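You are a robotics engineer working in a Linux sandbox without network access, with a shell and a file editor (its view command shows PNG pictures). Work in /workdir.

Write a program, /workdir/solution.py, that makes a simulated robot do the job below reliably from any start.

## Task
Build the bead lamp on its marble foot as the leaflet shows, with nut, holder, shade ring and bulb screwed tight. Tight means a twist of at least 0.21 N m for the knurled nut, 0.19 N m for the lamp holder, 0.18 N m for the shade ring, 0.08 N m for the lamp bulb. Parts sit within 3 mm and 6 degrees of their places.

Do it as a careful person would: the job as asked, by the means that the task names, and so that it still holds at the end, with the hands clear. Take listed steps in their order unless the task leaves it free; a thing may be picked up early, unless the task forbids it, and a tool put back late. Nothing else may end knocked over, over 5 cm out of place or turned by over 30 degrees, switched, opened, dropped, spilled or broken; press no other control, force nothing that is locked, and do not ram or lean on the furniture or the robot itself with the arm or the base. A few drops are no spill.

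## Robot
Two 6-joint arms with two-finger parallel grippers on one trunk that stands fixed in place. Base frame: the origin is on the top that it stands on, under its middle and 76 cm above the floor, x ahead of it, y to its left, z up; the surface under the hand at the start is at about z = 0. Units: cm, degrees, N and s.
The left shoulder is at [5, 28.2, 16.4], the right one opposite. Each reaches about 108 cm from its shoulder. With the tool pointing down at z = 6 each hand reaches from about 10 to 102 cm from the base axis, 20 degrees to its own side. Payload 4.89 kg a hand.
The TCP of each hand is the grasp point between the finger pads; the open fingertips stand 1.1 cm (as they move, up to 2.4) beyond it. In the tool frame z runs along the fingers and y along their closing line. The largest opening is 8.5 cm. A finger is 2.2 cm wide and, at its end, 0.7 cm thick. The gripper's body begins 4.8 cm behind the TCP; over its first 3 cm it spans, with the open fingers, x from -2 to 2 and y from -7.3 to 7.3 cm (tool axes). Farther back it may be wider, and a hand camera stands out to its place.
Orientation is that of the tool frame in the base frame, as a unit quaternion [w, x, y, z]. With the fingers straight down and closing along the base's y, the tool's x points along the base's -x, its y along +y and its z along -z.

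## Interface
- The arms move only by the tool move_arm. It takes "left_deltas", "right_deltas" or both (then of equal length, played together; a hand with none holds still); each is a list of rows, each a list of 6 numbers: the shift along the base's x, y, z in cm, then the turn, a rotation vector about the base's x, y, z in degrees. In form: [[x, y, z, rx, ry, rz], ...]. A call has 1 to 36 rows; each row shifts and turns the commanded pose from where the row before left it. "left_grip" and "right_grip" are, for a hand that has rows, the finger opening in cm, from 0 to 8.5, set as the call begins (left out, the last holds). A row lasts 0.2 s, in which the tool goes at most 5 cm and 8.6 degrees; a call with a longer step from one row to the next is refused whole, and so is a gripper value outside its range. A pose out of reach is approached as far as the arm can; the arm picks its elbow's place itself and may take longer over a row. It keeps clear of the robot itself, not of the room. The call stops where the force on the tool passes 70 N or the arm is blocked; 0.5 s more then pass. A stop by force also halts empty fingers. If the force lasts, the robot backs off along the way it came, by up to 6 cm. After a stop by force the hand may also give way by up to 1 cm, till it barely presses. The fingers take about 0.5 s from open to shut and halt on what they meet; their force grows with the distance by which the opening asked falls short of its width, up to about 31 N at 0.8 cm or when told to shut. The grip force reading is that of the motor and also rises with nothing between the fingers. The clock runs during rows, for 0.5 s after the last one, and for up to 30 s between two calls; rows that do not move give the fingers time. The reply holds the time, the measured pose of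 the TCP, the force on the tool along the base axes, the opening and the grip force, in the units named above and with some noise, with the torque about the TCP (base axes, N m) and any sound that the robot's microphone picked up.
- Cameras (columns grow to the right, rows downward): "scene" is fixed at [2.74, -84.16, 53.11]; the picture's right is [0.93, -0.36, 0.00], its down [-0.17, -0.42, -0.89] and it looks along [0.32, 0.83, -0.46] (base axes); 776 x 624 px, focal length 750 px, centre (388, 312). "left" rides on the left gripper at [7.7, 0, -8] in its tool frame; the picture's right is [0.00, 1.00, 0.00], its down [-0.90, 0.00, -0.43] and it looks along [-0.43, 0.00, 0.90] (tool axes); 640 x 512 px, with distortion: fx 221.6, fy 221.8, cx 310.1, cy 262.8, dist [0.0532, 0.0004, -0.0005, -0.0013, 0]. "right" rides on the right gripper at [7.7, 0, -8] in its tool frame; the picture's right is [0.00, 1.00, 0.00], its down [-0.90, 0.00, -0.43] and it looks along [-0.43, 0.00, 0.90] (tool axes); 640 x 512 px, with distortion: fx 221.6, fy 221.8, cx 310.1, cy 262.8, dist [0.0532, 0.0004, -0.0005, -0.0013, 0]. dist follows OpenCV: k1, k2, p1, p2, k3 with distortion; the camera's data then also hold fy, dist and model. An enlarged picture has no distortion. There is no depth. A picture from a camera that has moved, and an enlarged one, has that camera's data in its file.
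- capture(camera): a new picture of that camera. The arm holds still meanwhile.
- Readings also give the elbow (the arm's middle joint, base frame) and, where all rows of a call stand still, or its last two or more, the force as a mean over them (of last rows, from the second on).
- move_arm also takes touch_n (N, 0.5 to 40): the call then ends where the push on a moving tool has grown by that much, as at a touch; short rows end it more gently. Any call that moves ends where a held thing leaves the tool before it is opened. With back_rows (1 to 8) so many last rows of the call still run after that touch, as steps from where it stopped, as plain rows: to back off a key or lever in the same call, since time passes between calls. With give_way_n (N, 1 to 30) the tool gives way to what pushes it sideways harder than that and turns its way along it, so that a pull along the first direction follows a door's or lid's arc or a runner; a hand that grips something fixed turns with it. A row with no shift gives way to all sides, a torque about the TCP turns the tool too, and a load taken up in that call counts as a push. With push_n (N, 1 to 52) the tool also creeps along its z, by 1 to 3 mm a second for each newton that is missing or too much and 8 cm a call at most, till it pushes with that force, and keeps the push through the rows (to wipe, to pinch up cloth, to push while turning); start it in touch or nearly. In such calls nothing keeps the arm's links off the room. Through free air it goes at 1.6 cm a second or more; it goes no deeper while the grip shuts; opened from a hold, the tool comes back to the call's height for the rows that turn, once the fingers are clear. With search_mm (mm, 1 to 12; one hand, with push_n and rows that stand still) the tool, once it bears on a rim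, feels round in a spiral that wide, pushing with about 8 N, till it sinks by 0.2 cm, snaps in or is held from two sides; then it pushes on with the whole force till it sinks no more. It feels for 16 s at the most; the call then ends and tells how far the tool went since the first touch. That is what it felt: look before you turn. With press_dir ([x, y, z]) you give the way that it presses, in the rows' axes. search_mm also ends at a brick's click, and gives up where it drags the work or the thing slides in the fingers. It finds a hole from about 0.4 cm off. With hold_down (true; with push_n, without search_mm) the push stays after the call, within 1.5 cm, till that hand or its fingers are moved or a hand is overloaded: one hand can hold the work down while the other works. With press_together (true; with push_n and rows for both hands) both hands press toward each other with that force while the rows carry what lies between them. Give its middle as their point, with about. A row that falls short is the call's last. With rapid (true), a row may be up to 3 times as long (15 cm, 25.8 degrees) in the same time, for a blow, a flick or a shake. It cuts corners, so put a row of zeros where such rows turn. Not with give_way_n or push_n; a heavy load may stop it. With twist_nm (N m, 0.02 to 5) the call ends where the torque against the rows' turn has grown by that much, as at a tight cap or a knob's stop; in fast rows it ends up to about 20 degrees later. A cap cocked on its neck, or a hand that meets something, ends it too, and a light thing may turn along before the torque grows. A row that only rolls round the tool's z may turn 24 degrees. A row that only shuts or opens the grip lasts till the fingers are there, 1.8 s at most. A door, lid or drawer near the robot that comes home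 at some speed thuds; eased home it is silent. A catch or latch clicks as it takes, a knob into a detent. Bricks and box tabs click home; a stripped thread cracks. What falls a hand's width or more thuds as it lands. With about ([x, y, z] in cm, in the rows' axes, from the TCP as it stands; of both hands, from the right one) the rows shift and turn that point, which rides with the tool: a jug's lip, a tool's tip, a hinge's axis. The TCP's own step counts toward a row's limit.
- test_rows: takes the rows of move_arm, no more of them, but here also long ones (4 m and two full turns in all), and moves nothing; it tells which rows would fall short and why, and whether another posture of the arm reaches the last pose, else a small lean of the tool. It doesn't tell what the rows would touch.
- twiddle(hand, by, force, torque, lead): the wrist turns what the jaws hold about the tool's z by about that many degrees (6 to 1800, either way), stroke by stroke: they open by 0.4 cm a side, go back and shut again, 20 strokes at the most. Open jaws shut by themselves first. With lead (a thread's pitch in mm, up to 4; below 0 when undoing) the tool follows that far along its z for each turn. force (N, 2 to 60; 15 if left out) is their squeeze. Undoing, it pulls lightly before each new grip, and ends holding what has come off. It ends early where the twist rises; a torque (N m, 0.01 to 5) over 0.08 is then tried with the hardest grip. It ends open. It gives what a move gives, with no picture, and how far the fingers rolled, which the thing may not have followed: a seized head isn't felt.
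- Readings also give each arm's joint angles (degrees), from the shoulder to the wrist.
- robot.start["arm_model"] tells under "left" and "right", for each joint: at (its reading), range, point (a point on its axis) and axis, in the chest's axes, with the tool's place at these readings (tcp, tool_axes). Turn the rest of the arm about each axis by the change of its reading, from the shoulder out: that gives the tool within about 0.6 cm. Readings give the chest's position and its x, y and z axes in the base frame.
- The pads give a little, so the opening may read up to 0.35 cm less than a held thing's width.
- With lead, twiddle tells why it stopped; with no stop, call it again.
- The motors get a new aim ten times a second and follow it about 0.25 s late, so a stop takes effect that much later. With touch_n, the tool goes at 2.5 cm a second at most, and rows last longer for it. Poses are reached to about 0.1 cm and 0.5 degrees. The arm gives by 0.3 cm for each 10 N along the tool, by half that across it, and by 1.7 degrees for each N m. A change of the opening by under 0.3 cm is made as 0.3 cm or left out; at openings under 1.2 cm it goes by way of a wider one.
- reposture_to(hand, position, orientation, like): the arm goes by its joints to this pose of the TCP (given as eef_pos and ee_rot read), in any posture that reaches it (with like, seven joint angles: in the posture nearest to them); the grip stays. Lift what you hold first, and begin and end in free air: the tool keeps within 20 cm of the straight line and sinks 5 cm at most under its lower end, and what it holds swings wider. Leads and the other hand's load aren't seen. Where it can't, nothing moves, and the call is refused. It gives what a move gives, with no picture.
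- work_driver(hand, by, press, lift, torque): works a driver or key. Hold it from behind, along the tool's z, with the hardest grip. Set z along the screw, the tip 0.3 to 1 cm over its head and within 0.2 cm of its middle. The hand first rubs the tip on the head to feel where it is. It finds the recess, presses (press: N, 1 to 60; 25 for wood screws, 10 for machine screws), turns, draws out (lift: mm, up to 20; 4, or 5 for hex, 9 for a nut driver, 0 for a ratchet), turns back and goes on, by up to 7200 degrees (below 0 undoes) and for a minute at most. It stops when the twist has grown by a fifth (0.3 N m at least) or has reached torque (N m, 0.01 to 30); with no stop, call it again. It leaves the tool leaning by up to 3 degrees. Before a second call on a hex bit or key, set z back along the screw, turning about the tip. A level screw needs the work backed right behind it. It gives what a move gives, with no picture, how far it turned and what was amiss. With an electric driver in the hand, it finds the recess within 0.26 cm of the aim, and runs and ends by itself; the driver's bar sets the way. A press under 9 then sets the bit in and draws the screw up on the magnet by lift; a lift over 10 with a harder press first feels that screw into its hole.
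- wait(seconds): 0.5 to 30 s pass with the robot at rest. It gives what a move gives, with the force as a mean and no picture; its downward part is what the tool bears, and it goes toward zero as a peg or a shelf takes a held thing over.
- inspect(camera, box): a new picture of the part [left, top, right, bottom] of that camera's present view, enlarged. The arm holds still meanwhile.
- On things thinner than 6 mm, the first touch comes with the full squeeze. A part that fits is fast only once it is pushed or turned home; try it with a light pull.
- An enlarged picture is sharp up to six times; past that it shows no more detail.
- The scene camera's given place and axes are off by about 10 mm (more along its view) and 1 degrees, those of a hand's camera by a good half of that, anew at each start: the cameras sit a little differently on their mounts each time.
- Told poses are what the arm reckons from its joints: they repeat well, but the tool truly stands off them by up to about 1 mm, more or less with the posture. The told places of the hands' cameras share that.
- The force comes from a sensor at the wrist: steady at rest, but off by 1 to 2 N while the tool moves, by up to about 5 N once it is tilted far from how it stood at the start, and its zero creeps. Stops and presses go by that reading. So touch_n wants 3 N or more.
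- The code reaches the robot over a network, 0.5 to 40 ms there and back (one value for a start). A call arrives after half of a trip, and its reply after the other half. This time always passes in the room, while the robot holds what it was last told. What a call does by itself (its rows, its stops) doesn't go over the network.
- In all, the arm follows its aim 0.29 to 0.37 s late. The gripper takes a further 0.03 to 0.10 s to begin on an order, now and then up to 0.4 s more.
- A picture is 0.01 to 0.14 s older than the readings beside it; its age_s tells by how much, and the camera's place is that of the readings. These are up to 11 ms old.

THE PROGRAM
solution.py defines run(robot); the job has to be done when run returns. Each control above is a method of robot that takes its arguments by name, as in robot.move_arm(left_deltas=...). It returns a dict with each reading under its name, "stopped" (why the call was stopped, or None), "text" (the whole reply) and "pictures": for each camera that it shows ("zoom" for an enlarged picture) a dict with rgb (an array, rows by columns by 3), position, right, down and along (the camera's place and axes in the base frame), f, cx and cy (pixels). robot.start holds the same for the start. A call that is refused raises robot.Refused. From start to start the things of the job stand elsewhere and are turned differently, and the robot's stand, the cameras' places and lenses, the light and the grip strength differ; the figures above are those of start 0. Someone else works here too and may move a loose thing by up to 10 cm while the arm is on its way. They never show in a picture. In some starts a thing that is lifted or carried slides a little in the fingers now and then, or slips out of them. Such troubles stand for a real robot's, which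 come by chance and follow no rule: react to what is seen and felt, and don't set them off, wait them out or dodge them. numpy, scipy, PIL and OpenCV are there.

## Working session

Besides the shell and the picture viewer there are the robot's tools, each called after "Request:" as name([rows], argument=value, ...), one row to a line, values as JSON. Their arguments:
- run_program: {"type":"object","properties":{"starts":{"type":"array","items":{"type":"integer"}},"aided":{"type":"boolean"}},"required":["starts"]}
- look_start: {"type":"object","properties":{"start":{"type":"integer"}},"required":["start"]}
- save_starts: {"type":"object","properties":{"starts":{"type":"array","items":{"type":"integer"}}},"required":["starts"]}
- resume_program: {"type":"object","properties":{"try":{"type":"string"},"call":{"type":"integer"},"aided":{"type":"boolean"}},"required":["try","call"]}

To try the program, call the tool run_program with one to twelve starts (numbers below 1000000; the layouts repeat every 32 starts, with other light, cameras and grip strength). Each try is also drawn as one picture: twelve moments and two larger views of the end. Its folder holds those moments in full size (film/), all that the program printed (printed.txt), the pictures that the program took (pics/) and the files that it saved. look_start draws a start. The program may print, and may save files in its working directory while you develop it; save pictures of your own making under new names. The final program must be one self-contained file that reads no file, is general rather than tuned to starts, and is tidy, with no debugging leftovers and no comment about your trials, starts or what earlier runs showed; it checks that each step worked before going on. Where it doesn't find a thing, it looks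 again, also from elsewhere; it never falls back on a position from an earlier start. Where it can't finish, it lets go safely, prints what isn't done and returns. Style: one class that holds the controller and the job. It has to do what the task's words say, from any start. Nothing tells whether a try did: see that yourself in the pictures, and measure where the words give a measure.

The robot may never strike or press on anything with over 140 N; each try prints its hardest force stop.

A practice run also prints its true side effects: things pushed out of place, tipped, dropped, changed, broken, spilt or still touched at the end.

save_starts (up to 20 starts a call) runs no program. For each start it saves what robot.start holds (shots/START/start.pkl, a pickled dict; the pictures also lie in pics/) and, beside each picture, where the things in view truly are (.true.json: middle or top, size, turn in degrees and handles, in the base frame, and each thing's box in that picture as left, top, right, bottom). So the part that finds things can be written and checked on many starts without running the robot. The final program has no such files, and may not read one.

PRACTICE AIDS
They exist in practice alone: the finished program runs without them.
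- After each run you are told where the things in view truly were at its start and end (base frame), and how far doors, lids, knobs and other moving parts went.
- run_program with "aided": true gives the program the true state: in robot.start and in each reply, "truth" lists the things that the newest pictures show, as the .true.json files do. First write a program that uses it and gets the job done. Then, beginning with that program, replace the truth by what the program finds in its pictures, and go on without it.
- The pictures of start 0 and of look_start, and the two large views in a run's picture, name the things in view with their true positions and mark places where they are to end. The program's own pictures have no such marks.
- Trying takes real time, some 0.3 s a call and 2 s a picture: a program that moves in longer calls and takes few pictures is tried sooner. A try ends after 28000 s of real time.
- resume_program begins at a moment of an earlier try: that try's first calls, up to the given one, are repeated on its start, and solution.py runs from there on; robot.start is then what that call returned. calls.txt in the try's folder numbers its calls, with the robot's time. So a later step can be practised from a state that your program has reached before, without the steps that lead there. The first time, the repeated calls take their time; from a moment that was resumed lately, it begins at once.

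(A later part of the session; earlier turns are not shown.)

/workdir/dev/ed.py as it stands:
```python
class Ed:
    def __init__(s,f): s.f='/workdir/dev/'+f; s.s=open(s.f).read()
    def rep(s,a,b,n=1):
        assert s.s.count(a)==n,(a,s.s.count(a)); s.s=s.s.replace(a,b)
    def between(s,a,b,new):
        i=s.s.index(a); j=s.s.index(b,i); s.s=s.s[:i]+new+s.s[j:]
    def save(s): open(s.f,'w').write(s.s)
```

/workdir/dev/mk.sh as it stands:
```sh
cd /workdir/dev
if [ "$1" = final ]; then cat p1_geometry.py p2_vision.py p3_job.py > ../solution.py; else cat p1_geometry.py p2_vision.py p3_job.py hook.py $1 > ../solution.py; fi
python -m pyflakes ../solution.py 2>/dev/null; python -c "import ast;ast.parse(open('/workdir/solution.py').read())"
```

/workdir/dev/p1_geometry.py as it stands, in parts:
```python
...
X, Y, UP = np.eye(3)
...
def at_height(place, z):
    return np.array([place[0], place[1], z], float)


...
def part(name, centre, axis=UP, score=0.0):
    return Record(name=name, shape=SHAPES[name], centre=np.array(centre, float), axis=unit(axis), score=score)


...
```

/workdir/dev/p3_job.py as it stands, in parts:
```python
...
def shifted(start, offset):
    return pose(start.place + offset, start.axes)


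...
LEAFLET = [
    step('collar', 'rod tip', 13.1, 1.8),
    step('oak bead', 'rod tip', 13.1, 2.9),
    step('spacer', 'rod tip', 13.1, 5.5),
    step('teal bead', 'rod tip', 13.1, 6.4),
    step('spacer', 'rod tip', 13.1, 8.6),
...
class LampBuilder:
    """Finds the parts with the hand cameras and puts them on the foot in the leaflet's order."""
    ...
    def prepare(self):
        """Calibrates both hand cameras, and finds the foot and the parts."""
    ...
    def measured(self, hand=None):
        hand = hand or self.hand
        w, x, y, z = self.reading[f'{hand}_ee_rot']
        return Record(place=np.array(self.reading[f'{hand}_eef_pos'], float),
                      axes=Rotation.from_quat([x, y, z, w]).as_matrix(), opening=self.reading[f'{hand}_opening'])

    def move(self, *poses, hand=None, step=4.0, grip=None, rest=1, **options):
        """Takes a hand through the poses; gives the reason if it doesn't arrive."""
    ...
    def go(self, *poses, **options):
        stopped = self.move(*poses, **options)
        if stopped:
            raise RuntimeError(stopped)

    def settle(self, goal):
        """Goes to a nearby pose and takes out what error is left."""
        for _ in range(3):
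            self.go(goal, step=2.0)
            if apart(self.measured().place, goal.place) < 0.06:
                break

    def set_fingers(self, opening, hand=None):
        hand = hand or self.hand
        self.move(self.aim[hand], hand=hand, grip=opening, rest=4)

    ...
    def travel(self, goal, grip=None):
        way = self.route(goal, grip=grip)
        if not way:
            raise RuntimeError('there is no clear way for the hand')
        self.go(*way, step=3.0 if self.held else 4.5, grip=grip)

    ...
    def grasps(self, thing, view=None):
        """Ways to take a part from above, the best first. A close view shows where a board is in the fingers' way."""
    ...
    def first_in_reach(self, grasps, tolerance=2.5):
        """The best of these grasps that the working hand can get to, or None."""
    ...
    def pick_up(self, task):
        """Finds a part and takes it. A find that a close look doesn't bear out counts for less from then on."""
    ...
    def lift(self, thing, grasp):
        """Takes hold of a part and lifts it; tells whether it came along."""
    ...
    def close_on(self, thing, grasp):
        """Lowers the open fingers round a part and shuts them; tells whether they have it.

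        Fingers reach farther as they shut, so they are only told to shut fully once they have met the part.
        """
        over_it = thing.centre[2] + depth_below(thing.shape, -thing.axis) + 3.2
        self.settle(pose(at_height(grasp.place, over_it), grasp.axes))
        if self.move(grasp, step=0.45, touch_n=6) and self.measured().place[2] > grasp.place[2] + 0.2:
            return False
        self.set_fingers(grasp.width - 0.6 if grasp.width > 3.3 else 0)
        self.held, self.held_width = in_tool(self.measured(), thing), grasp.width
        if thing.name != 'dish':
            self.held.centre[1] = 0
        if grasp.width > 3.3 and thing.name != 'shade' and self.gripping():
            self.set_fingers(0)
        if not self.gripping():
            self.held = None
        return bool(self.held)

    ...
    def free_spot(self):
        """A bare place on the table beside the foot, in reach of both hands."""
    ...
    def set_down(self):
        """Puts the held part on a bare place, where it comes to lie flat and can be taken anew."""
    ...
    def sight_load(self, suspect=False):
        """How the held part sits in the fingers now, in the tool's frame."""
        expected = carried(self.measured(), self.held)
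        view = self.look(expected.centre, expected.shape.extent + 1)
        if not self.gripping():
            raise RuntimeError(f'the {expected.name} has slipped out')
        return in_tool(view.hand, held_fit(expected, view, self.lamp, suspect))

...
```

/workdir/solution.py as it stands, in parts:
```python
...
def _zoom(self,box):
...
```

```bash
cd /workdir; for p in "oak bead" collar; do echo "$p openings:"; grep -a -h "close_on \[<$p" runs/03[0-7]*/printed.txt | grep -a -o "True [a-z]* o[0-9.]*" | awk '{print substr($3,2)}' | sort -n | tr '\n' ' '; echo; echo tilts:; grep -a -h "sight_load.*<$p" runs/03[0-7]*/printed.txt | awk '{print substr($NF,2)}' | sort -n | tr '\n' ' '; echo; done; grep -a -h "close_on\|sight_load" runs/040*/printed.txt | cut -c1-200
cd dev; cat > empty.py <<'E'
def _run2(self):
    self.prepare()
    oak=[t for t in self.loose if t.name=='oak bead'][0]
    place=self.free_spot()
    ghost=part('oak bead',at_height(place,1.3),UP,1)
    g=self.first_in_reach(self.grasps(ghost))
    print('NEW closing on nothing:',self.lift(ghost,g))
    self.travel(shifted(g,8*UP),grip=g.opening); self.settle(shifted(g,3*UP)); self.move(g,step=.45,touch_n=6)
    for o in (5.0,0):
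        self.set_fingers(o); print('asked',o,'got',self.measured().opening,'F',self.reading['right_ft_force'],self.reading['stopped'])
    self.set_fingers(g.opening); self.go(shifted(g,8*UP)); self.failed_grasps=[]
    for k in range(3):
        self.pick_up(LEAFLET[1]); self.go(shifted(self.aim[self.hand],8*UP)); self.sight_load(); self.set_down()
LampBuilder.run=_run2
E
bash mk.sh empty.py
```

```text
oak bead openings:
5.36 5.4 5.4 5.4 5.4 5.4 5.4 5.43 5.43 5.43 5.44 5.44 5.47 5.47 5.47 5.47 5.47 5.48 5.48 5.48 5.49 5.49 5.51 5.51 5.52 5.52 5.52 5.52 5.52 5.53 5.53 5.53 5.53 5.54 5.54 5.54 5.55 5.55 5.55 5.55 5.56 5.56 5.56 5.56 5.56 5.56 5.56 5.56 5.56 5.57 5.57 5.57 5.57 5.57 5.57 5.57 5.58 
tilts:
0 0 0 0 0 0 0 0 0 0 0 0 0 0 0 0 0 0 0 0 0 0 0 0 0 0 0 0 0 0 1 1 1 1 1 1 1 1 1 1 1 1 1 1 1 1 1 1 1 1 1 1 1 1 6 
collar openings:
4.03 4.03 4.03 4.03 4.03 4.04 4.04 4.05 4.07 4.07 4.07 4.07 4.07 4.08 4.08 4.08 4.08 4.09 4.09 4.1 4.1 4.1 4.1 4.1 4.11 4.11 4.11 4.11 4.12 4.12 4.12 4.12 4.12 4.12 4.12 4.12 4.12 4.13 4.13 4.14 4.15 4.15 4.15 4.15 4.15 4.15 4.15 4.15 4.15 4.15 4.16 4.16 4.16 4.16 4.16 4.16 4.16 4.16 4.16 4.16 4.16 4.17 4.17 4.17 4.17 4.17 4.17 4.17 4.2 4.2 4.2 4.22 4.22 4.22 4.22 
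tilts:
0 0 0 0 0 0 0 0 0 0 0 0 0 0 0 0 0 0 0 0 0 0 0 0 0 0 0 0 0 0 0 0 0 0 0 0 0 0 0 0 0 0 0 0 0 0 0 0 0 0 0 0 0 0 0 0 1 1 1 1 1 1 1 1 
[126|207] close_on [<collar [43.39 -8.33  1.35] t0.0 s0.77>, <[43.39 -8.33  3.15] yaw-15 lean0>] -> True right o4.2 <collar [0.03 0.   1.81] t0.3 s0.77>
[132|218] sight_load [False] -> <collar [0.04 0.03 1.81] t0.3 s0.63>  TRUE d[-0.   -0.06  0.  ] t0
[165|274] close_on [<oak bead [ 27.14 -19.51   2.1 ] t0.0 s0.68>, <[ 27.14 -19.51   2.92] yaw-30 lean0>] -> True right o5.35 <oak bead [0.   0.   0.78] t0.0 s0.68>
[171|286] sight_load [False] -> <oak bead [0.11 0.02 0.63] t3.6 s0.64>  TRUE d[-0.07 -0.03  0.05] t5
[126|204] close_on [<collar [43.77 -7.31  1.35] t0.0 s0.77>, <[43.77 -7.31  3.15] yaw-0 lean0>] -> True right o4.12 <collar [-0.01  0.    1.8 ] t0.2 s0.77>
[131|215] sight_load [False] -> <collar [ 0.12 -0.08  1.8 ] t0.2 s0.61>  TRUE d[-0.14 -0.02 -0.01] t1
[164|271] close_on [<oak bead [ 29.17 -19.15   2.1 ] t0.0 s0.66>, <[ 29.17 -19.15   2.92] yaw-30 lean0>] -> True right o5.48 <oak bead [0.04 0.   0.86] t0.2 s0.66>
[169|281] sight_load [False] -> <oak bead [ 0.09 -0.1   0.86] t0.2 s0.65>  TRUE d[-0.12 -0.04  0.03] t1
```

Request:
run_program(starts=[311], aided=true)

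```text
start 311: the program ran to its end; ended at 234 s after 158 calls; force stops 0; side effects: none; picture: runs/041_start311/film.png
truly, at the start (base frame, cm): lamp collar middle [43.4, -8.3, 1.4], turned -46.0 degrees; oak bead middle [27.2, -19.5, 2.1], turned -45.0 degrees; lamp spacer middle [22.6, 13.6, 1.3], turned -85.0 degrees; teal bead middle [22.2, 7.6, 1.9], turned -3.0 degrees; lamp spacer middle [23.8, 0.9, 1.3], turned -85.0 degrees; red bead middle [19.0, 26.0, 1.7], turned 74.0 degrees; shade dish middle [29.3, -30.0, 1.4], turned -85.0 degrees; opal shade middle [42.5, -33.1, 4.5], turned -15.0 degrees; shade lid middle [42.5, -19.7, 2.2], turned -53.0 degrees; knurled nut middle [24.8, 31.3, 1.1], turned 168.0 degrees; lamp holder middle [22.1, 19.4, 2.4], turned -85.0 degrees; shade ring middle [25.4, -12.3, 1.6], turned -85.0 degrees; lamp bulb middle [32.5, -10.1, 3.6], turned -85.0 degrees; teapot lid middle [57.6, 29.7, 12.9], turned 115.0 degrees; lid middle [67.4, 11.2, 10.7], turned 95.0 degrees; teapot middle [57.7, 29.3, 5.9], turned 115.0 degrees
truly, at the end (base frame, cm): lamp collar middle [43.4, -8.3, 1.4], turned -46.0 degrees; oak bead middle [37.2, 14.7, 1.3], turned -15.0 degrees; lamp spacer middle [22.6, 13.6, 1.3], turned -85.0 degrees; teal bead middle [22.2, 7.6, 1.9], turned -3.0 degrees; lamp spacer middle [23.8, 0.9, 1.3], turned -85.0 degrees; red bead middle [19.0, 26.0, 1.7], turned 74.0 degrees; shade dish middle [29.3, -30.0, 1.4], turned -85.0 degrees; opal shade middle [42.5, -33.1, 4.5], turned -15.0 degrees; shade lid middle [42.5, -19.7, 2.2], turned -53.0 degrees; knurled nut middle [24.8, 31.3, 1.1], turned 168.0 degrees; lamp holder middle [22.1, 19.4, 2.4], turned -85.0 degrees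; shade ring middle [25.4, -12.3, 1.6], turned -85.0 degrees; lamp bulb middle [32.5, -10.1, 3.6], turned -85.0 degrees; sugar bowl lid middle [52.6, 8.8, 7.6], turned 95.0 degrees; lamp foot middle [34.2, 0.6, 6.6], turned -85.0 degrees; lamp bead board middle [22.3, 16.6, 0.4], turned -85.0 degrees
truly, parts that move: kettle lid turns from 0 (shut) to 82 (open) degrees: -0 at the start, -0 to -0 on the way, -0 at the end
 TRUE d[ 0.06 -0.06  0.  ] t0
[188|305] close_on [<oak bead [37.26 14.54  1.3 ] t0.0 s0.71>, <[37.26 14.54  2.12] yaw-0 lean0>] -> True right o5.35 <oak bead [0.02 0.   0.81] t0.4 s0.71>
[192|310] sight_load [] -> <oak bead [-0.   -0.04  0.81] t0.4 s0.60>  TRUE d[ 0.06 -0.03  0.02] t0
[204|331] set_down [] -> None 
[208|340] examine [<oak bead [37.24 14.61  1.3 ] t0.0 s0.40>, <[37.24 14.61  2.12] yaw-0 lean0>] -> [<oak bead [37.26 14.6   1.3 ] t0.0 s0.71>, <v>]  TRUE d[ 0.06 -0.1   0.  ] t0
[218|355] close_on [<oak bead [37.26 14.6   1.3 ] t0.0 s0.71>, <[37.26 14.6   2.12] yaw-0 lean0>] -> True right o5.35 <oak bead [0.04 0.   0.79] t0.0 s0.71>
[221|362] sight_load [] -> <oak bead [-0.02 -0.04  0.79] t0.0 s0.61>  TRUE d[ 0.08 -0.06 -0.03] t0
[227|373]   act move_arm right [37.32, 14.65, 2.07] F [0.3, 0.1, 0.9] Mz 0.02 o 5.35 stopped in row 12 (right hand): touch; the commanded pose now lies on the row's line, as far along as the tool got
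[234|384] set_down [] -> None 
cpu 38.47201832
```

```bash
cd /workdir; bash dev/mk.sh final; tail -n +6 runs/041_start311/printed.txt | cut -c1-230
```

```text
[123|203] close_on [<oak bead [37.25 14.63  1.3 ] t0.0 s1.00>, <[37.25 14.63  2.12] yaw-0 lean0>] -> False right o4.99 None
NEW closing on nothing: False
asked 5.0 got 4.99 F [-0.4, -0.3, 1.3] None
asked 0 got 0.0 F [-1.7, -1.4, 6.3] None
[145|234] examine [<oak bead [ 27.11 -19.5    2.17] t0.6 s0.40>, <[ 27.11 -19.5    3.  ] yaw-30 lean0>] -> [<oak bead [ 27.15 -19.58   2.1 ] t0.0 s0.67>, <v>]  TRUE d[-0.05 -0.08  0.  ] t0
[156|253] close_on [<oak bead [ 27.15 -19.58   2.1 ] t0.0 s0.67>, <[ 27.15 -19.58   2.92] yaw-30 lean0>] -> True right o5.35 <oak bead [0.02 0.   0.78] t0.1 s0.67>
[159|260] sight_load [] -> <oak bead [ 0.02 -0.01  0.78] t0.1 s0.71>  TRUE d[ 0.07 -0.08  0.02] t0
[174|285] set_down [] -> None 
[179|292] examine [<oak bead [37.24 14.63  1.3 ] t0.0 s0.40>, <[37.24 14.63  2.12] yaw-0 lean0>] -> [<oak bead [37.26 14.54  1.3 ] t0.0 s0.71>, <v>]  TRUE d[ 0.06 -0.06  0.  ] t0
[188|305] close_on [<oak bead [37.26 14.54  1.3 ] t0.0 s0.71>, <[37.26 14.54  2.12] yaw-0 lean0>] -> True right o5.35 <oak bead [0.02 0.   0.81] t0.4 s0.71>
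[192|310] sight_load [] -> <oak bead [-0.   -0.04  0.81] t0.4 s0.60>  TRUE d[ 0.06 -0.03  0.02] t0
[204|331] set_down [] -> None 
[208|340] examine [<oak bead [37.24 14.61  1.3 ] t0.0 s0.40>, <[37.24 14.61  2.12] yaw-0 lean0>] -> [<oak bead [37.26 14.6   1.3 ] t0.0 s0.71>, <v>]  TRUE d[ 0.06 -0.1   0.  ] t0
[218|355] close_on [<oak bead [37.26 14.6   1.3 ] t0.0 s0.71>, <[37.26 14.6   2.12] yaw-0 lean0>] -> True right o5.35 <oak bead [0.04 0.   0.79] t0.0 s0.71>
[221|362] sight_load [] -> <oak bead [-0.02 -0.04  0.79] t0.0 s0.61>  TRUE d[ 0.08 -0.06 -0.03] t0
[227|373]   act move_arm right [37.32, 14.65, 2.07] F [0.3, 0.1, 0.9] Mz 0.02 o 5.35 stopped in row 12 (right hand): touch; the commanded pose now lies on the row's line, as far along as the tool got
[234|384] set_down [] -> None 
cpu 38.47201832                                                                                                                                                                                                                       
```

```bash
cd /workdir/dev; cat > /tmp/e.py <<'E'
import sys; sys.path.insert(0,'/workdir/dev')
from ed import Ed
e=Ed('p3_job.py')
e.rep("Fingers reach farther as they shut, so they are only told to shut fully once they have met the part.","Fingers reach lower as they shut, so on a wide part they are told to shut fully only once they have met it.")
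e.rep("        self.set_fingers(grasp.width - 0.6 if grasp.width > 3.3 else 0)","        wide = grasp.width > 3.3\n        self.set_fingers(grasp.width - 0.6 if wide else 0)")
e.rep("if grasp.width > 3.3 and thing.name != 'shade'","if wide and thing.name != 'shade'")
e.save()
E
python /tmp/e.py; bash mk.sh final; awk 'length>120' ../solution.py; for k in 1_geometry 2_vision 3_job; do cp p$k.py p${k:0:1}_042.py; done
python - <<'E'
import numpy as np
old={}; exec(open('p1_038.py').read()+open('p2_038.py').read(),old)
new={}; exec(open('../solution.py').read(),new)
for n in new['SHAPES']:
    for f in (False,True):
        a=old['resting_poses'](n,(30,0),f); b=new['resting_poses'](n,(30,0),f)
        assert all(any(np.allclose(x.centre,y.centre) and np.allclose(x.axis,y.axis) for y in b) for x in a),(n,f)
        assert all(np.allclose(x.centre,y.centre) for x,y in zip(a[:2],b[:2]))
        if len(a)!=len(b): print(n,f,len(a),len(b))
E
grep -c "truth\|pickle\|open(\|INJECT\|hook" ../solution.py
```

```text
spacer True 29 38
nut True 29 38
holder True 29 48
ring True 19 28
0
Traceback (most recent call last):
  File "<stdin>", line 8, in <module>
AssertionError
```

Request:
run_program(starts=[328,336,338,340,342,343,344,345,347,348,349,351])

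```text
start 328: the program ran to its end; ended at 1535 s after 1012 calls; force stops 0; side effects: none; picture: runs/042_start328/film.png
truly, at the start (base frame, cm): lamp collar middle [37.9, -7.2, 1.4], turned -83.0 degrees; oak bead middle [26.5, -18.9, 2.1], turned -83.0 degrees; lamp spacer middle [15.0, 14.8, 0.5], turned 178.0 degrees; teal bead middle [20.6, 8.4, 1.9], turned -83.0 degrees; lamp spacer middle [21.3, 2.0, 1.3], turned -83.0 degrees; red bead middle [17.5, 25.0, 1.7], turned 11.0 degrees; shade dish middle [27.7, -28.8, 1.4], turned -83.0 degrees; opal shade middle [41.0, -31.7, 4.5], turned 54.0 degrees; shade lid middle [38.7, -16.4, 2.2], turned -83.0 degrees; knurled nut middle [17.7, 32.7, 1.3], turned -83.0 degrees; lamp holder middle [20.3, 14.0, 2.4], turned 13.0 degrees; shade ring middle [23.3, -11.2, 1.6], turned -83.0 degrees; lamp bulb middle [30.0, -14.9, 2.1], turned -68.0 degrees; lid middle [64.7, 13.3, 10.7], turned 97.0 degrees; tea tin middle [64.7, 13.3, 5.7], turned 97.0 degrees; teapot lid middle [54.4, 31.6, 12.9], turned 117.0 degrees
truly, at the end (base frame, cm): lamp collar middle [31.8, 1.9, 2.3], turned -53.0 degrees; oak bead middle [31.7, 1.9, 4.2], turned -138.0 degrees; lamp spacer middle [31.8, 1.9, 5.9], turned 134.0 degrees; teal bead middle [31.7, 1.9, 7.5], turned -148.0 degrees; lamp spacer middle [31.7, 2.0, 9.0], turned -90.0 degrees; red bead middle [31.7, 1.9, 10.3], turned 4.0 degrees; shade dish middle [31.7, 2.0, 14.3], turned -136.0 degrees; opal shade middle [31.7, 1.9, 17.6], turned 55.0 degrees; shade lid middle [31.7, 1.9, 21.9], turned -83.0 degrees; knurled nut middle [31.7, 2.0, 11.7], turned -40.0 degrees
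truly, parts that move: kettle lid turns from 0 (shut) to 82 (open) degrees: -0 at the start, -0 to -0 on the way, -0 at the end
The collar is not where it was.
collar: done
oak bead: done
Setback: the spacer could not be picked up
Setback: the spacer could not be picked up
spacer: done
teal bead: done
spacer: done
red bead: done
nut: bears a twist of 0.28 N m
nut: done
holder: bears a twist of 0.29 N m
holder: done
dish: done
ring: bears a twist of 0.24 N m
ring: done
bulb: bears a twist of 0.11 N m
bulb: done
shade: done
lid: done

start 336: the program ran to its end; ended at 1312 s after 1360 calls; force stops 0; side effects: none; picture: runs/042_start336/film.png
truly, at the start (base frame, cm): lamp collar middle [34.4, -13.1, 1.4], turned -96.0 degrees; oak bead middle [23.5, -21.0, 2.1], turned -110.0 degrees; lamp spacer middle [21.8, 12.2, 1.3], turned -96.0 degrees; teal bead middle [21.1, 6.1, 1.9], turned -96.0 degrees; lamp spacer middle [20.4, -0.4, 1.3], turned -96.0 degrees; red bead middle [22.3, 23.7, 1.7], turned 71.0 degrees; shade dish middle [19.0, -30.8, 1.4], turned -70.0 degrees; opal shade middle [33.8, -39.9, 4.2], turned -145.0 degrees; shade lid middle [33.1, -22.2, 2.2], turned -96.0 degrees; knurled nut middle [23.9, 30.3, 1.3], turned -96.0 degrees; lamp holder middle [22.5, 18.0, 2.4], turned -96.0 degrees; shade ring middle [19.3, -13.6, 1.6], turned -96.0 degrees; lamp bulb middle [26.7, -13.0, 3.6], turned -96.0 degrees; teapot lid middle [59.3, 20.9, 12.9], turned 104.0 degrees; lid middle [65.2, 0.8, 10.7], turned 84.0 degrees; teapot middle [59.4, 20.6, 5.9], turned 104.0 degrees
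truly, at the end (base frame, cm): lamp collar middle [30.5, -2.9, 2.3], turned -136.0 degrees; oak bead middle [30.5, -2.8, 4.2], turned -46.0 degrees; teal bead middle [30.5, -2.8, 7.5], turned -136.0 degrees; shade dish middle [30.5, -2.9, 14.3], turned -102.0 degrees; opal shade middle [30.6, -2.9, 17.6], turned -56.0 degrees; shade lid middle [30.6, -2.9, 21.9], turned -36.0 degrees
truly, parts that move: kettle lid turns from 0 (shut) to 82 (open) degrees: -0 at the start, -0 to -0 on the way, -0 at the end
collar: done
oak bead: done
spacer: done
teal bead: done
spacer: done
red bead: done
nut: bears a twist of 0.27 N m
nut: done
holder: bears a twist of 0.25 N m
holder: done
dish: done
ring: bears a twist of 0.30 N m
ring: done
bulb: bears a twist of 0.11 N m
bulb: done
shade: done
lid: done

start 338: the program ran to its end; ended at 1499 s after 886 calls; force stops 0; side effects: none; picture: runs/042_start338/film.png
truly, at the start (base frame, cm): lamp collar middle [40.9, -5.8, 1.4], turned -83.0 degrees; oak bead middle [29.5, -17.5, 2.1], turned -83.0 degrees; lamp spacer middle [22.8, 16.0, 1.3], turned -83.0 degrees; teal bead middle [23.6, 9.8, 1.9], turned -83.0 degrees; lamp spacer middle [23.7, 1.4, 1.3], turned 68.0 degrees; red bead middle [21.4, 27.9, 1.7], turned -83.0 degrees; shade dish middle [33.3, -26.3, 1.4], turned -79.0 degrees; opal shade middle [43.0, -26.1, 4.5], turned -83.0 degrees; shade lid middle [41.7, -15.0, 2.2], turned -83.0 degrees; knurled nut middle [19.8, 33.3, 1.3], turned 173.0 degrees; lamp holder middle [22.2, 21.8, 2.4], turned -83.0 degrees; shade ring middle [26.3, -9.8, 1.6], turned -83.0 degrees; lamp bulb middle [33.3, -7.4, 3.6], turned -83.0 degrees; teapot lid middle [57.4, 33.0, 12.9], turned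 117.0 degrees; leaflet middle [63.1, -17.8, 13.3], turned -85.0 degrees; lid middle [67.7, 14.7, 10.7], turned 97.0 degrees
truly, at the end (base frame, cm): lamp collar middle [34.8, 3.3, 2.3], turned -143.0 degrees; oak bead middle [34.8, 3.3, 4.2], turned -53.0 degrees; lamp spacer middle [34.8, 3.3, 5.9], turned -152.0 degrees; teal bead middle [34.8, 3.3, 7.5], turned -110.0 degrees; lamp spacer middle [34.8, 3.4, 9.0], turned -16.0 degrees; red bead middle [34.8, 3.4, 10.3], turned -55.0 degrees; shade dish middle [34.8, 3.4, 14.3], turned -158.0 degrees; opal shade middle [34.8, 3.4, 17.6], turned -83.0 degrees; shade lid middle [34.7, 3.4, 21.9], turned -68.0 degrees; knurled nut middle [34.8, 3.3, 11.7], turned 99.0 degrees; lamp holder middle [34.8, 3.3, 14.1], turned 11.0 degrees
truly, parts that move: kettle lid turns from 0 (shut) to 82 (open) degrees: -0 at the start, -0 to -0 on the way, -0 at the end
collar: done
oak bead: done
spacer: done
teal bead: done
spacer: done
red bead: done
nut: bears a twist of 0.21 N m
nut: bears a twist of 0.26 N m
nut: done
holder: bears a twist of 0.29 N m
holder: done
dish: done
ring: bears a twist of 0.24 N m
ring: done
bulb: bears a twist of 0.12 N m
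bulb: done
shade: done
lid: done

start 340: the program ran to its end; ended at 2076 s after 2061 calls; force stops 1, the hardest at 70 N; side effects: none; picture: runs/042_start340/film.png
truly, at the start (base frame, cm): lamp collar middle [37.1, -19.0, 1.4], turned -84.0 degrees; oak bead middle [25.4, -30.4, 2.1], turned -84.0 degrees; lamp spacer middle [22.8, 6.5, 1.1], turned -3.0 degrees; teal bead middle [24.0, 1.4, 1.6], turned -158.0 degrees; lamp spacer middle [16.0, -4.5, 0.9], turned 26.0 degrees; red bead middle [18.2, 15.1, 1.7], turned -84.0 degrees; shade dish middle [26.4, -40.4, 1.4], turned -84.0 degrees; opal shade middle [38.8, -39.3, 4.5], turned -84.0 degrees; shade lid middle [37.7, -28.2, 2.2], turned -84.0 degrees; knurled nut middle [17.6, 21.3, 1.3], turned -84.0 degrees; lamp holder middle [16.3, 9.1, 2.4], turned -93.0 degrees; shade ring middle [23.8, -21.1, 1.6], turned -123.0 degrees; lamp bulb middle [29.5, -20.5, 3.6], turned -84.0 degrees; leaflet middle [59.9, -27.9, 13.3], turned -83.0 degrees; lid middle [64.2, 1.0, 10.7], turned 96.0 degrees; sugar bowl lid middle [49.4, -1.4, 7.6], turned 96.0 degrees
truly, at the end (base frame, cm): lamp collar middle [31.1, -9.8, 2.3], turned -55.0 degrees; oak bead middle [31.0, -9.8, 4.2], turned -48.0 degrees; lamp spacer middle [31.0, -9.8, 5.9], turned -110.0 degrees; teal bead middle [31.0, -9.8, 7.5], turned 173.0 degrees; lamp spacer middle [31.1, -9.8, 9.0], turned 16.0 degrees; red bead middle [31.1, -9.8, 10.3], turned -150.0 degrees; shade dish middle [31.1, -9.8, 14.3], turned -86.0 degrees; opal shade middle [31.1, -9.7, 17.6], turned -84.0 degrees; shade lid middle [31.1, -9.7, 21.9], turned -84.0 degrees; knurled nut middle [31.1, -9.8, 11.7], turned -59.0 degrees
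truly, parts that move: kettle lid turns from 0 (shut) to 82 (open) degrees: -0 at the start, -0 to -0 on the way, -0 at the end
collar: done
oak bead: done
spacer: done
teal bead: done
spacer: done
red bead: done
The nut is not where it was.
nut: bears a twist of 0.18 N m
nut: bears a twist of 0.21 N m
nut: bears a twist of 0.22 N m
nut: bears a twist of 0.23 N m
nut: done
holder: bears a twist of 0.28 N m
holder: done
dish: done
ring: bears a twist of 0.24 N m
ring: done
bulb: bears a twist of 0.11 N m
bulb: done
shade: done
lid: done

start 342: the program ran to its end; ended at 1410 s after 1622 calls; force stops 0; side effects: none; picture: runs/042_start342/film.png
truly, at the start (base frame, cm): lamp collar middle [37.7, -16.9, 1.4], turned -97.0 degrees; oak bead middle [22.8, -26.5, 2.1], turned -109.0 degrees; lamp spacer middle [25.2, 10.0, 1.3], turned 88.0 degrees; teal bead middle [21.2, 2.6, 1.9], turned 141.0 degrees; lamp spacer middle [20.0, -3.4, 1.1], turned 11.0 degrees; red bead middle [28.7, 19.9, 1.7], turned -28.0 degrees; shade dish middle [22.8, -35.5, 1.4], turned -97.0 degrees; opal shade middle [36.2, -43.1, 4.4], turned 61.0 degrees; shade lid middle [36.4, -26.0, 2.2], turned -97.0 degrees; knurled nut middle [27.2, 26.6, 1.3], turned -97.0 degrees; lamp holder middle [25.8, 14.3, 2.4], turned -97.0 degrees; shade ring middle [22.6, -17.3, 1.6], turned -97.0 degrees; lamp bulb middle [30.0, -16.7, 3.6], turned -97.0 degrees; leaflet middle [57.4, -31.6, 13.3], turned -96.0 degrees; lid middle [68.5, -3.0, 10.7], turned 83.0 degrees; sugar bowl lid middle [53.5, -2.3, 7.6], turned 83.0 degrees
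truly, at the end (base frame, cm): lamp collar middle [33.8, -6.6, 2.3], turned -129.0 degrees; oak bead middle [33.8, -6.6, 4.2], turned -162.0 degrees; teal bead middle [33.8, -6.6, 7.5], turned 91.0 degrees; shade dish middle [33.7, -6.7, 14.3], turned 176.0 degrees; opal shade middle [33.8, -6.7, 17.6], turned -19.0 degrees; shade lid middle [33.9, -6.6, 21.9], turned -98.0 degrees
truly, parts that move: kettle lid turns from 0 (shut) to 82 (open) degrees: -0 at the start, -0 to -0 on the way, -0 at the end
collar: done
oak bead: done
spacer: done
teal bead: done
The spacer is not where it was.
spacer: done
red bead: done
nut: bears a twist of 0.28 N m
nut: done
holder: bears a twist of 0.27 N m
holder: done
dish: done
ring: bears a twist of 0.24 N m
ring: done
bulb: bears a twist of 0.12 N m
bulb: done
shade: done
lid: done

start 343: the program ran to its end; ended at 1721 s after 1064 calls; force stops 0; side effects: none; picture: runs/042_start343/film.png
truly, at the start (base frame, cm): lamp collar middle [43.4, -8.3, 1.4], turned -46.0 degrees; oak bead middle [27.2, -19.5, 2.1], turned -45.0 degrees; lamp spacer middle [22.6, 13.6, 1.3], turned -85.0 degrees; teal bead middle [22.2, 7.6, 1.9], turned -3.0 degrees; lamp spacer middle [23.8, 0.9, 1.3], turned -85.0 degrees; red bead middle [19.0, 26.0, 1.7], turned 74.0 degrees; shade dish middle [29.3, -30.0, 1.4], turned -85.0 degrees; opal shade middle [42.5, -33.1, 4.5], turned -15.0 degrees; shade lid middle [42.5, -19.7, 2.2], turned -53.0 degrees; knurled nut middle [24.8, 31.3, 1.1], turned 168.0 degrees; lamp holder middle [22.1, 19.4, 2.4], turned -85.0 degrees; shade ring middle [25.4, -12.3, 1.6], turned -85.0 degrees; lamp bulb middle [32.5, -10.1, 3.6], turned -85.0 degrees; lid middle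 [67.4, 11.2, 10.7], turned 95.0 degrees; teapot lid middle [57.6, 29.7, 12.9], turned 115.0 degrees; sugar bowl lid middle [52.6, 8.8, 7.6], turned 95.0 degrees
truly, at the end (base frame, cm): lamp collar middle [34.2, 0.7, 2.3], turned -42.0 degrees; oak bead middle [34.2, 0.6, 4.2], turned -19.0 degrees; lamp spacer middle [34.1, 0.6, 5.9], turned -151.0 degrees; teal bead middle [34.1, 0.6, 7.5], turned -27.0 degrees; lamp spacer middle [34.1, 0.6, 9.0], turned -85.0 degrees; red bead middle [34.2, 0.6, 10.3], turned 70.0 degrees; shade dish middle [34.2, 0.7, 14.3], turned -149.0 degrees; opal shade middle [34.1, 0.6, 17.6], turned -101.0 degrees; shade lid middle [34.0, 0.6, 21.9], turned -54.0 degrees; knurled nut middle [34.2, 0.6, 11.7], turned -130.0 degrees; lamp holder middle [34.2, 0.6, 14.1], turned 5.0 degrees; lamp bulb middle [34.2, 0.6, 16.6], turned -47.0 degrees
truly, parts that move: kettle lid turns from 0 (shut) to 82 (open) degrees: -0 at the start, -0 to -0 on the way, -0 at the end
collar: done
oak bead: done
spacer: done
teal bead: done
spacer: done
red bead: done
nut: bears a twist of 0.21 N m
nut: bears a twist of 0.22 N m
nut: bears a twist of 0.23 N m
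nut: done
holder: bears a twist of 0.31 N m
holder: done
dish: done
ring: bears a twist of 0.24 N m
ring: done
bulb: bears a twist of 0.12 N m
bulb: done
Setback: stopped in row 6 (right hand): the held thing left the tool; the commanded pose is now the measured one
shade: done
lid: done

start 344: the program ran to its end; ended at 1655 s after 1052 calls; force stops 0; side effects: none; picture: runs/042_start344/film.png
truly, at the start (base frame, cm): lamp collar middle [38.5, -8.8, 1.4], turned -83.0 degrees; oak bead middle [27.1, -20.4, 2.1], turned -83.0 degrees; lamp spacer middle [22.9, 14.9, 1.3], turned -140.0 degrees; teal bead middle [20.1, 6.5, 1.9], turned -27.0 degrees; lamp spacer middle [22.2, -2.6, 1.3], turned 5.0 degrees; red bead middle [22.7, 23.0, 1.4], turned 175.0 degrees; shade dish middle [28.3, -30.3, 1.4], turned -83.0 degrees; opal shade middle [40.7, -29.0, 4.5], turned -83.0 degrees; shade lid middle [42.1, -18.0, 2.2], turned -90.0 degrees; knurled nut middle [14.8, 23.5, 1.1], turned 177.0 degrees; lamp holder middle [16.4, 16.3, 2.4], turned -144.0 degrees; shade ring middle [23.9, -12.7, 1.6], turned -83.0 degrees; lamp bulb middle [30.9, -10.4, 3.6], turned -83.0 degrees; lid middle [65.2, 11.9, 10.7], turned 97.0 degrees; sugar bowl lid middle [50.4, 9.1, 7.6], turned 97.0 degrees; teapot lid middle [54.8, 30.1, 12.9], turned 117.0 degrees
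truly, at the end (base frame, cm): lamp collar middle [32.5, 0.4, 2.3], turned -74.0 degrees; oak bead middle [32.4, 0.3, 4.2], turned -52.0 degrees; lamp spacer middle [32.4, 0.3, 5.9], turned -179.0 degrees; teal bead middle [32.4, 0.4, 7.5], turned -54.0 degrees; lamp spacer middle [32.4, 0.4, 9.0], turned -24.0 degrees; red bead middle [32.5, 0.3, 10.3], turned 160.0 degrees; shade dish middle [32.4, 0.3, 14.3], turned -80.0 degrees; opal shade middle [32.4, 0.3, 17.6], turned -83.0 degrees; shade lid middle [32.4, 0.3, 21.9], turned -90.0 degrees; knurled nut middle [32.4, 0.3, 11.7], turned -154.0 degrees; lamp holder middle [32.4, 0.3, 14.1], turned -54.0 degrees
truly, parts that move: kettle lid turns from 0 (shut) to 82 (open) degrees: -0 at the start, -0 to -0 on the way, -0 at the end
collar: done
oak bead: done
spacer: done
teal bead: done
spacer: done
red bead: done
nut: bears a twist of 0.23 N m
nut: bears a twist of 0.24 N m
nut: bears a twist of 0.25 N m
nut: done
holder: bears a twist of 0.26 N m
holder: done
dish: done
ring: bears a twist of 0.25 N m
ring: done
bulb: bears a twist of 0.11 N m
bulb: done
shade: done
lid: done

start 345: the program ran to its end; ended at 1435 s after 793 calls; force stops 0; side effects: none; picture: runs/042_start345/film.png
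truly, at the start (base frame, cm): lamp collar middle [44.0, -5.9, 1.2], turned 9.0 degrees; oak bead middle [27.9, -17.2, 2.1], turned 177.0 degrees; lamp spacer middle [24.5, 15.6, 1.3], turned -92.0 degrees; teal bead middle [24.4, 9.4, 1.9], turned -92.0 degrees; lamp spacer middle [24.2, 2.9, 1.3], turned -92.0 degrees; red bead middle [20.6, 24.9, 1.3], turned -74.0 degrees; shade dish middle [26.1, -28.5, 1.4], turned -92.0 degrees; opal shade middle [38.4, -29.0, 4.5], turned -92.0 degrees; shade lid middle [38.7, -17.8, 2.2], turned -92.0 degrees; knurled nut middle [29.1, 27.6, 1.0], turned -96.0 degrees; lamp holder middle [27.5, 22.0, 2.4], turned 48.0 degrees; shade ring middle [24.2, -10.4, 1.6], turned -92.0 degrees; lamp bulb middle [34.6, -9.4, 2.1], turned 70.0 degrees; teapot lid middle [61.2, 27.4, 12.9], turned 108.0 degrees; leaflet middle [62.4, -21.2, 13.3], turned -98.0 degrees; sugar bowl lid middle [53.7, 7.3, 7.6], turned 88.0 degrees
truly, at the end (base frame, cm): lamp collar middle [34.5, 1.3, 2.3], turned -43.0 degrees; oak bead middle [34.5, 1.3, 4.2], turned -165.0 degrees; lamp spacer middle [34.5, 1.3, 5.9], turned -147.0 degrees; teal bead middle [34.5, 1.3, 7.5], turned -131.0 degrees; lamp spacer middle [34.5, 1.3, 9.0], turned -87.0 degrees; red bead middle [34.5, 1.3, 10.3], turned -82.0 degrees; shade dish middle [34.5, 1.2, 14.3], turned -94.0 degrees; opal shade middle [34.6, 1.4, 17.6], turned -92.0 degrees; shade lid middle [34.6, 1.4, 21.9], turned -76.0 degrees; knurled nut middle [34.5, 1.3, 11.7], turned -41.0 degrees; lamp holder middle [34.5, 1.3, 14.1], turned 166.0 degrees; lamp bulb middle [34.5, 1.3, 16.6], turned -116.0 degrees
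truly, parts that move: kettle lid turns from 0 (shut) to 82 (open) degrees: -0 at the start, -0 to -0 on the way, -0 at the end
collar: done
oak bead: done
spacer: done
teal bead: done
spacer: done
red bead: done
The nut is not where it was.
nut: bears a twist of 0.28 N m
nut: done
holder: bears a twist of 0.27 N m
holder: done
dish: done
ring: bears a twist of 0.24 N m
ring: done
bulb: bears a twist of 0.12 N m
bulb: done
shade: done
lid: done

start 347: the program ran to its end; ended at 1349 s after 777 calls; force stops 0; side effects: none; picture: runs/042_start347/film.png
truly, at the start (base frame, cm): lamp collar middle [38.7, -5.6, 1.4], turned -172.0 degrees; oak bead middle [22.9, -14.8, 2.1], turned -94.0 degrees; lamp spacer middle [22.4, 19.3, 1.3], turned -94.0 degrees; teal bead middle [19.8, 13.0, 1.9], turned -16.0 degrees; lamp spacer middle [21.6, 6.6, 1.3], turned -94.0 degrees; red bead middle [27.4, 30.3, 1.3], turned -39.0 degrees; shade dish middle [20.0, -24.3, 1.4], turned -172.0 degrees; opal shade middle [34.3, -28.8, 4.5], turned -57.0 degrees; shade lid middle [35.4, -14.6, 2.2], turned -94.0 degrees; knurled nut middle [20.4, 31.8, 1.3], turned -177.0 degrees; lamp holder middle [22.7, 25.1, 2.4], turned -94.0 degrees; shade ring middle [21.1, -6.7, 1.6], turned -94.0 degrees; lamp bulb middle [28.5, -5.7, 3.6], turned -94.0 degrees; teapot lid middle [59.4, 29.8, 12.9], turned 106.0 degrees; teapot middle [59.5, 29.5, 5.9], turned 106.0 degrees; lid middle [66.3, 10.0, 10.7], turned 86.0 degrees
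truly, at the end (base frame, cm): lamp collar middle [31.8, 4.7, 2.3], turned 165.0 degrees; oak bead middle [31.8, 4.7, 4.2], turned -48.0 degrees; teal bead middle [31.7, 4.7, 7.5], turned 0.0 degrees; shade dish middle [31.7, 4.8, 14.3], turned 155.0 degrees; opal shade middle [31.7, 4.8, 17.6], turned -28.0 degrees; shade lid middle [31.8, 4.8, 21.9], turned -94.0 degrees
truly, parts that move: kettle lid turns from 0 (shut) to 82 (open) degrees: -0 at the start, -0 to -0 on the way, -0 at the end
collar: done
oak bead: done
spacer: done
teal bead: done
spacer: done
red bead: done
nut: bears a twist of 0.29 N m
nut: done
holder: bears a twist of 0.28 N m
holder: done
dish: done
ring: bears a twist of 0.24 N m
ring: done
bulb: bears a twist of 0.11 N m
bulb: done
shade: done
lid: done

start 348: the program ran to its end; ended at 1424 s after 806 calls; force stops 0; side effects: none; picture: runs/042_start348/film.png
truly, at the start (base frame, cm): lamp collar middle [43.8, -7.4, 1.4], turned -80.0 degrees; oak bead middle [29.2, -19.2, 2.1], turned -80.0 degrees; lamp spacer middle [20.8, 13.8, 1.3], turned -80.0 degrees; teal bead middle [21.9, 7.7, 1.9], turned -80.0 degrees; lamp spacer middle [20.0, -1.5, 1.0], turned 112.0 degrees; red bead middle [18.8, 25.7, 1.7], turned -80.0 degrees; shade dish middle [30.9, -29.1, 1.4], turned -80.0 degrees; opal shade middle [47.2, -32.3, 4.2], turned 97.0 degrees; shade lid middle [43.3, -19.6, 2.2], turned -97.0 degrees; knurled nut middle [17.8, 31.8, 1.3], turned -80.0 degrees; lamp holder middle [19.9, 19.6, 2.4], turned -80.0 degrees; shade ring middle [25.6, -11.7, 1.6], turned -80.0 degrees; lamp bulb middle [36.2, -10.4, 2.1], turned 25.0 degrees; lid middle [65.7, 14.9, 10.7], turned 100.0 degrees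; teapot lid middle [54.4, 32.6, 12.9], turned 120.0 degrees; sugar bowl lid middle [51.1, 11.4, 7.6], turned 100.0 degrees
truly, at the end (base frame, cm): lamp collar middle [33.5, 1.7, 2.3], turned -130.0 degrees; oak bead middle [33.4, 1.8, 4.2], turned -78.0 degrees; lamp spacer middle [33.5, 1.8, 5.9], turned -157.0 degrees; teal bead middle [33.4, 1.8, 7.5], turned -118.0 degrees; lamp spacer middle [33.4, 1.7, 9.0], turned 22.0 degrees; red bead middle [33.4, 1.8, 10.3], turned -52.0 degrees; shade dish middle [33.4, 1.7, 14.3], turned -41.0 degrees; opal shade middle [33.4, 1.7, 17.6], turned 163.0 degrees; shade lid middle [33.4, 1.6, 21.9], turned -37.0 degrees; knurled nut middle [33.4, 1.8, 11.7], turned -158.0 degrees; lamp bulb middle [33.4, 1.8, 16.6], turned -138.0 degrees
truly, parts that move: kettle lid turns from 0 (shut) to 82 (open) degrees: -0 at the start, -0 to -0 on the way, -0 at the end
collar: done
oak bead: done
spacer: done
teal bead: done
spacer: done
red bead: done
nut: bears a twist of 0.30 N m
nut: done
holder: bears a twist of 0.30 N m
holder: done
dish: done
ring: bears a twist of 0.26 N m
ring: done
bulb: bears a twist of 0.13 N m
bulb: done
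shade: done
lid: done

start 349: the program ran to its end; ended at 1368 s after 777 calls; force stops 0; side effects: none; picture: runs/042_start349/film.png
truly, at the start (base frame, cm): lamp collar middle [40.7, -11.2, 1.4], turned -84.0 degrees; oak bead middle [27.2, -22.1, 2.1], turned -5.0 degrees; lamp spacer middle [23.0, 10.9, 1.3], turned -84.0 degrees; teal bead middle [23.6, 4.8, 1.9], turned -84.0 degrees; lamp spacer middle [24.3, -1.7, 1.3], turned -84.0 degrees; red bead middle [26.6, 23.5, 1.2], turned -80.0 degrees; shade dish middle [30.1, -32.6, 1.4], turned -84.0 degrees; opal shade middle [44.7, -33.8, 4.5], turned -11.0 degrees; shade lid middle [41.3, -20.4, 2.2], turned -84.0 degrees; knurled nut middle [23.8, 28.6, 1.3], turned 134.0 degrees; lamp holder middle [24.4, 16.0, 2.4], turned -22.0 degrees; shade ring middle [26.0, -14.9, 1.6], turned -84.0 degrees; lamp bulb middle [33.1, -12.7, 3.6], turned -84.0 degrees; lid middle [67.8, 8.9, 10.7], turned 96.0 degrees; teapot lid middle [57.8, 27.3, 12.9], turned 116.0 degrees; tea tin middle [67.8, 8.9, 5.7], turned 96.0 degrees
truly, at the end (base frame, cm): lamp collar middle [34.6, -1.8, 2.3], turned -139.0 degrees; oak bead middle [34.6, -1.8, 4.2], turned 15.0 degrees; lamp spacer middle [34.5, -1.8, 5.9], turned -9.0 degrees; teal bead middle [34.6, -1.8, 7.5], turned -146.0 degrees; lamp spacer middle [34.6, -1.8, 9.0], turned -113.0 degrees; red bead middle [34.6, -1.8, 10.3], turned -83.0 degrees; shade dish middle [34.6, -1.8, 14.3], turned -99.0 degrees; opal shade middle [34.6, -1.8, 17.6], turned -11.0 degrees; shade lid middle [34.6, -1.8, 21.9], turned -159.0 degrees; knurled nut middle [34.6, -1.8, 11.7], turned -110.0 degrees; lamp holder middle [34.6, -1.8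, 14.1], turned 68.0 degrees
truly, parts that move: kettle lid turns from 0 (shut) to 82 (open) degrees: -0 at the start, -0 to -0 on the way, -0 at the end
collar: done
oak bead: done
spacer: done
teal bead: done
spacer: done
red bead: done
nut: bears a twist of 0.31 N m
nut: done
holder: bears a twist of 0.30 N m
holder: done
Setback: stopped in row 7 (right hand): the held thing left the tool; the commanded pose is now the measured one
dish: done
ring: bears a twist of 0.37 N m
ring: done
bulb: bears a twist of 0.11 N m
bulb: done
shade: done
lid: done

start 351: the program ran to its end; ended at 1943 s after 2017 calls; force stops 0; side effects: none; picture: runs/042_start351/film.png
truly, at the start (base frame, cm): lamp collar middle [41.7, -12.8, 1.1], turned 83.0 degrees; oak bead middle [24.5, -27.0, 2.1], turned -89.0 degrees; lamp spacer middle [18.0, 6.8, 1.3], turned -166.0 degrees; teal bead middle [24.0, 4.7, 1.9], turned 61.0 degrees; lamp spacer middle [20.8, -8.9, 0.9], turned -62.0 degrees; red bead middle [16.9, 18.4, 1.4], turned 14.0 degrees; shade dish middle [24.7, -37.0, 1.4], turned -89.0 degrees; opal shade middle [37.1, -37.0, 4.5], turned -89.0 degrees; shade lid middle [36.9, -25.8, 2.2], turned -89.0 degrees; knurled nut middle [25.2, 25.4, 1.0], turned -59.0 degrees; lamp holder middle [16.4, 12.0, 2.1], turned -119.0 degrees; shade ring middle [22.1, -19.0, 1.6], turned -89.0 degrees; lamp bulb middle [29.3, -17.4, 3.6], turned -89.0 degrees; lid middle [65.7, 1.3, 10.7], turned 91.0 degrees; teapot lid middle [57.2, 20.5, 12.9], turned 111.0 degrees; tea tin middle [65.7, 1.3, 5.7], turned 91.0 degrees
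truly, at the end (base frame, cm): lamp collar middle [31.9, -6.9, 2.3], turned 160.0 degrees; oak bead middle [31.9, -6.9, 4.2], turned -48.0 degrees; teal bead middle [31.9, -6.9, 7.5], turned 7.0 degrees; shade dish middle [31.9, -6.9, 14.3], turned -151.0 degrees; opal shade middle [32.0, -6.9, 17.6], turned -89.0 degrees; shade lid middle [32.0, -6.8, 21.9], turned -89.0 degrees
truly, parts that move: kettle lid turns from 0 (shut) to 82 (open) degrees: -0 at the start, -0 to -0 on the way, -0 at the end
collar: done
oak bead: done
spacer: done
teal bead: done
spacer: done
red bead: done
nut: bears a twist of 0.19 N m
nut: bears a twist of 0.20 N m
nut: bears a twist of 0.23 N m
nut: done
holder: bears a twist of 0.28 N m
holder: done
dish: done
ring: bears a twist of 0.32 N m
ring: done
bulb: bears a twist of 0.11 N m
bulb: done
shade: done
lid: done
```

```bash
cd /workdir; cmp solution.py runs/042_start328/solution.py && echo "solution.py is the file that was run"; grep -c "truth\|pickle\|open(\|hook" solution.py; grep -n "^class \|^def run" solution.py
python - <<'E'
import numpy as np
old={}; exec(open('dev/p1_038.py').read()+open('dev/p2_038.py').read(),old)
new={}; exec(open('solution.py').read(),new)
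for n in new['SHAPES']:
    for f in (False,True):
        a=old['resting_poses'](n,(30,0),f); b=new['resting_poses'](n,(30,0),f)
        lost=sum(not any(np.allclose(x.centre,y.centre) and np.allclose(x.axis,y.axis) for y in b) for x in a)
        za,zb=[round(float(x.centre[2]),2) for x in a[:2]],[round(float(x.centre[2]),2) for x in b[:2]]
        if lost or za!=zb: print(n,f,'old poses lost',lost,'upright heights',za,'->',zb)
from PIL import Image, ImageDraw
import glob, os
S=[328,336,338,340,342,343,344,345,347,348,349,351]
def pics(d): return sorted(glob.glob(d+'/pics/*_zoom.png'),key=lambda f:int(os.path.basename(f).split('_')[0]))
def thumb(f):
    t=np.array(Image.open(f).convert('RGB').resize((40,32)),float); t-=t.mean((0,1)); return t/np.linalg.norm(t)
ref=thumb(pics('runs/038_start288')[-15])
ends=Image.new('RGB',(4*330,3*266)); bulbs=Image.new('RGB',(6*213,2*170))
for i,s in enumerate(S):
    d=f'runs/042_start{s}'
    im=Image.open(sorted(glob.glob(d+'/film/*.png'))[-1]).convert('RGB').crop((72,0,568,400)).resize((330,266),Image.LANCZOS)
    ImageDraw.Draw(im).text((3,3),str(s),fill='red'); ends.paste(im,(i%4*330,i//4*266))
    f=max(pics(d)[-45:],key=lambda f:(thumb(f)*ref).sum())
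    im=Image.open(f).convert('RGB').resize((213,170)); ImageDraw.Draw(im).text((3,3),str(s),fill='red'); bulbs.paste(im,(i%6*213,i//6*170))
ends.save('/tmp/ends.png'); bulbs.save('/tmp/bulbs.png')
E
```

```text
solution.py is the file that was run
0
639:class LampBuilder:
1534:def run(robot):
bulb False old poses lost 0 upright heights [3.6, 3.6] -> [3.6, 2.9]
bulb True old poses lost 0 upright heights [3.6, 3.6] -> [3.6, 2.9]
```

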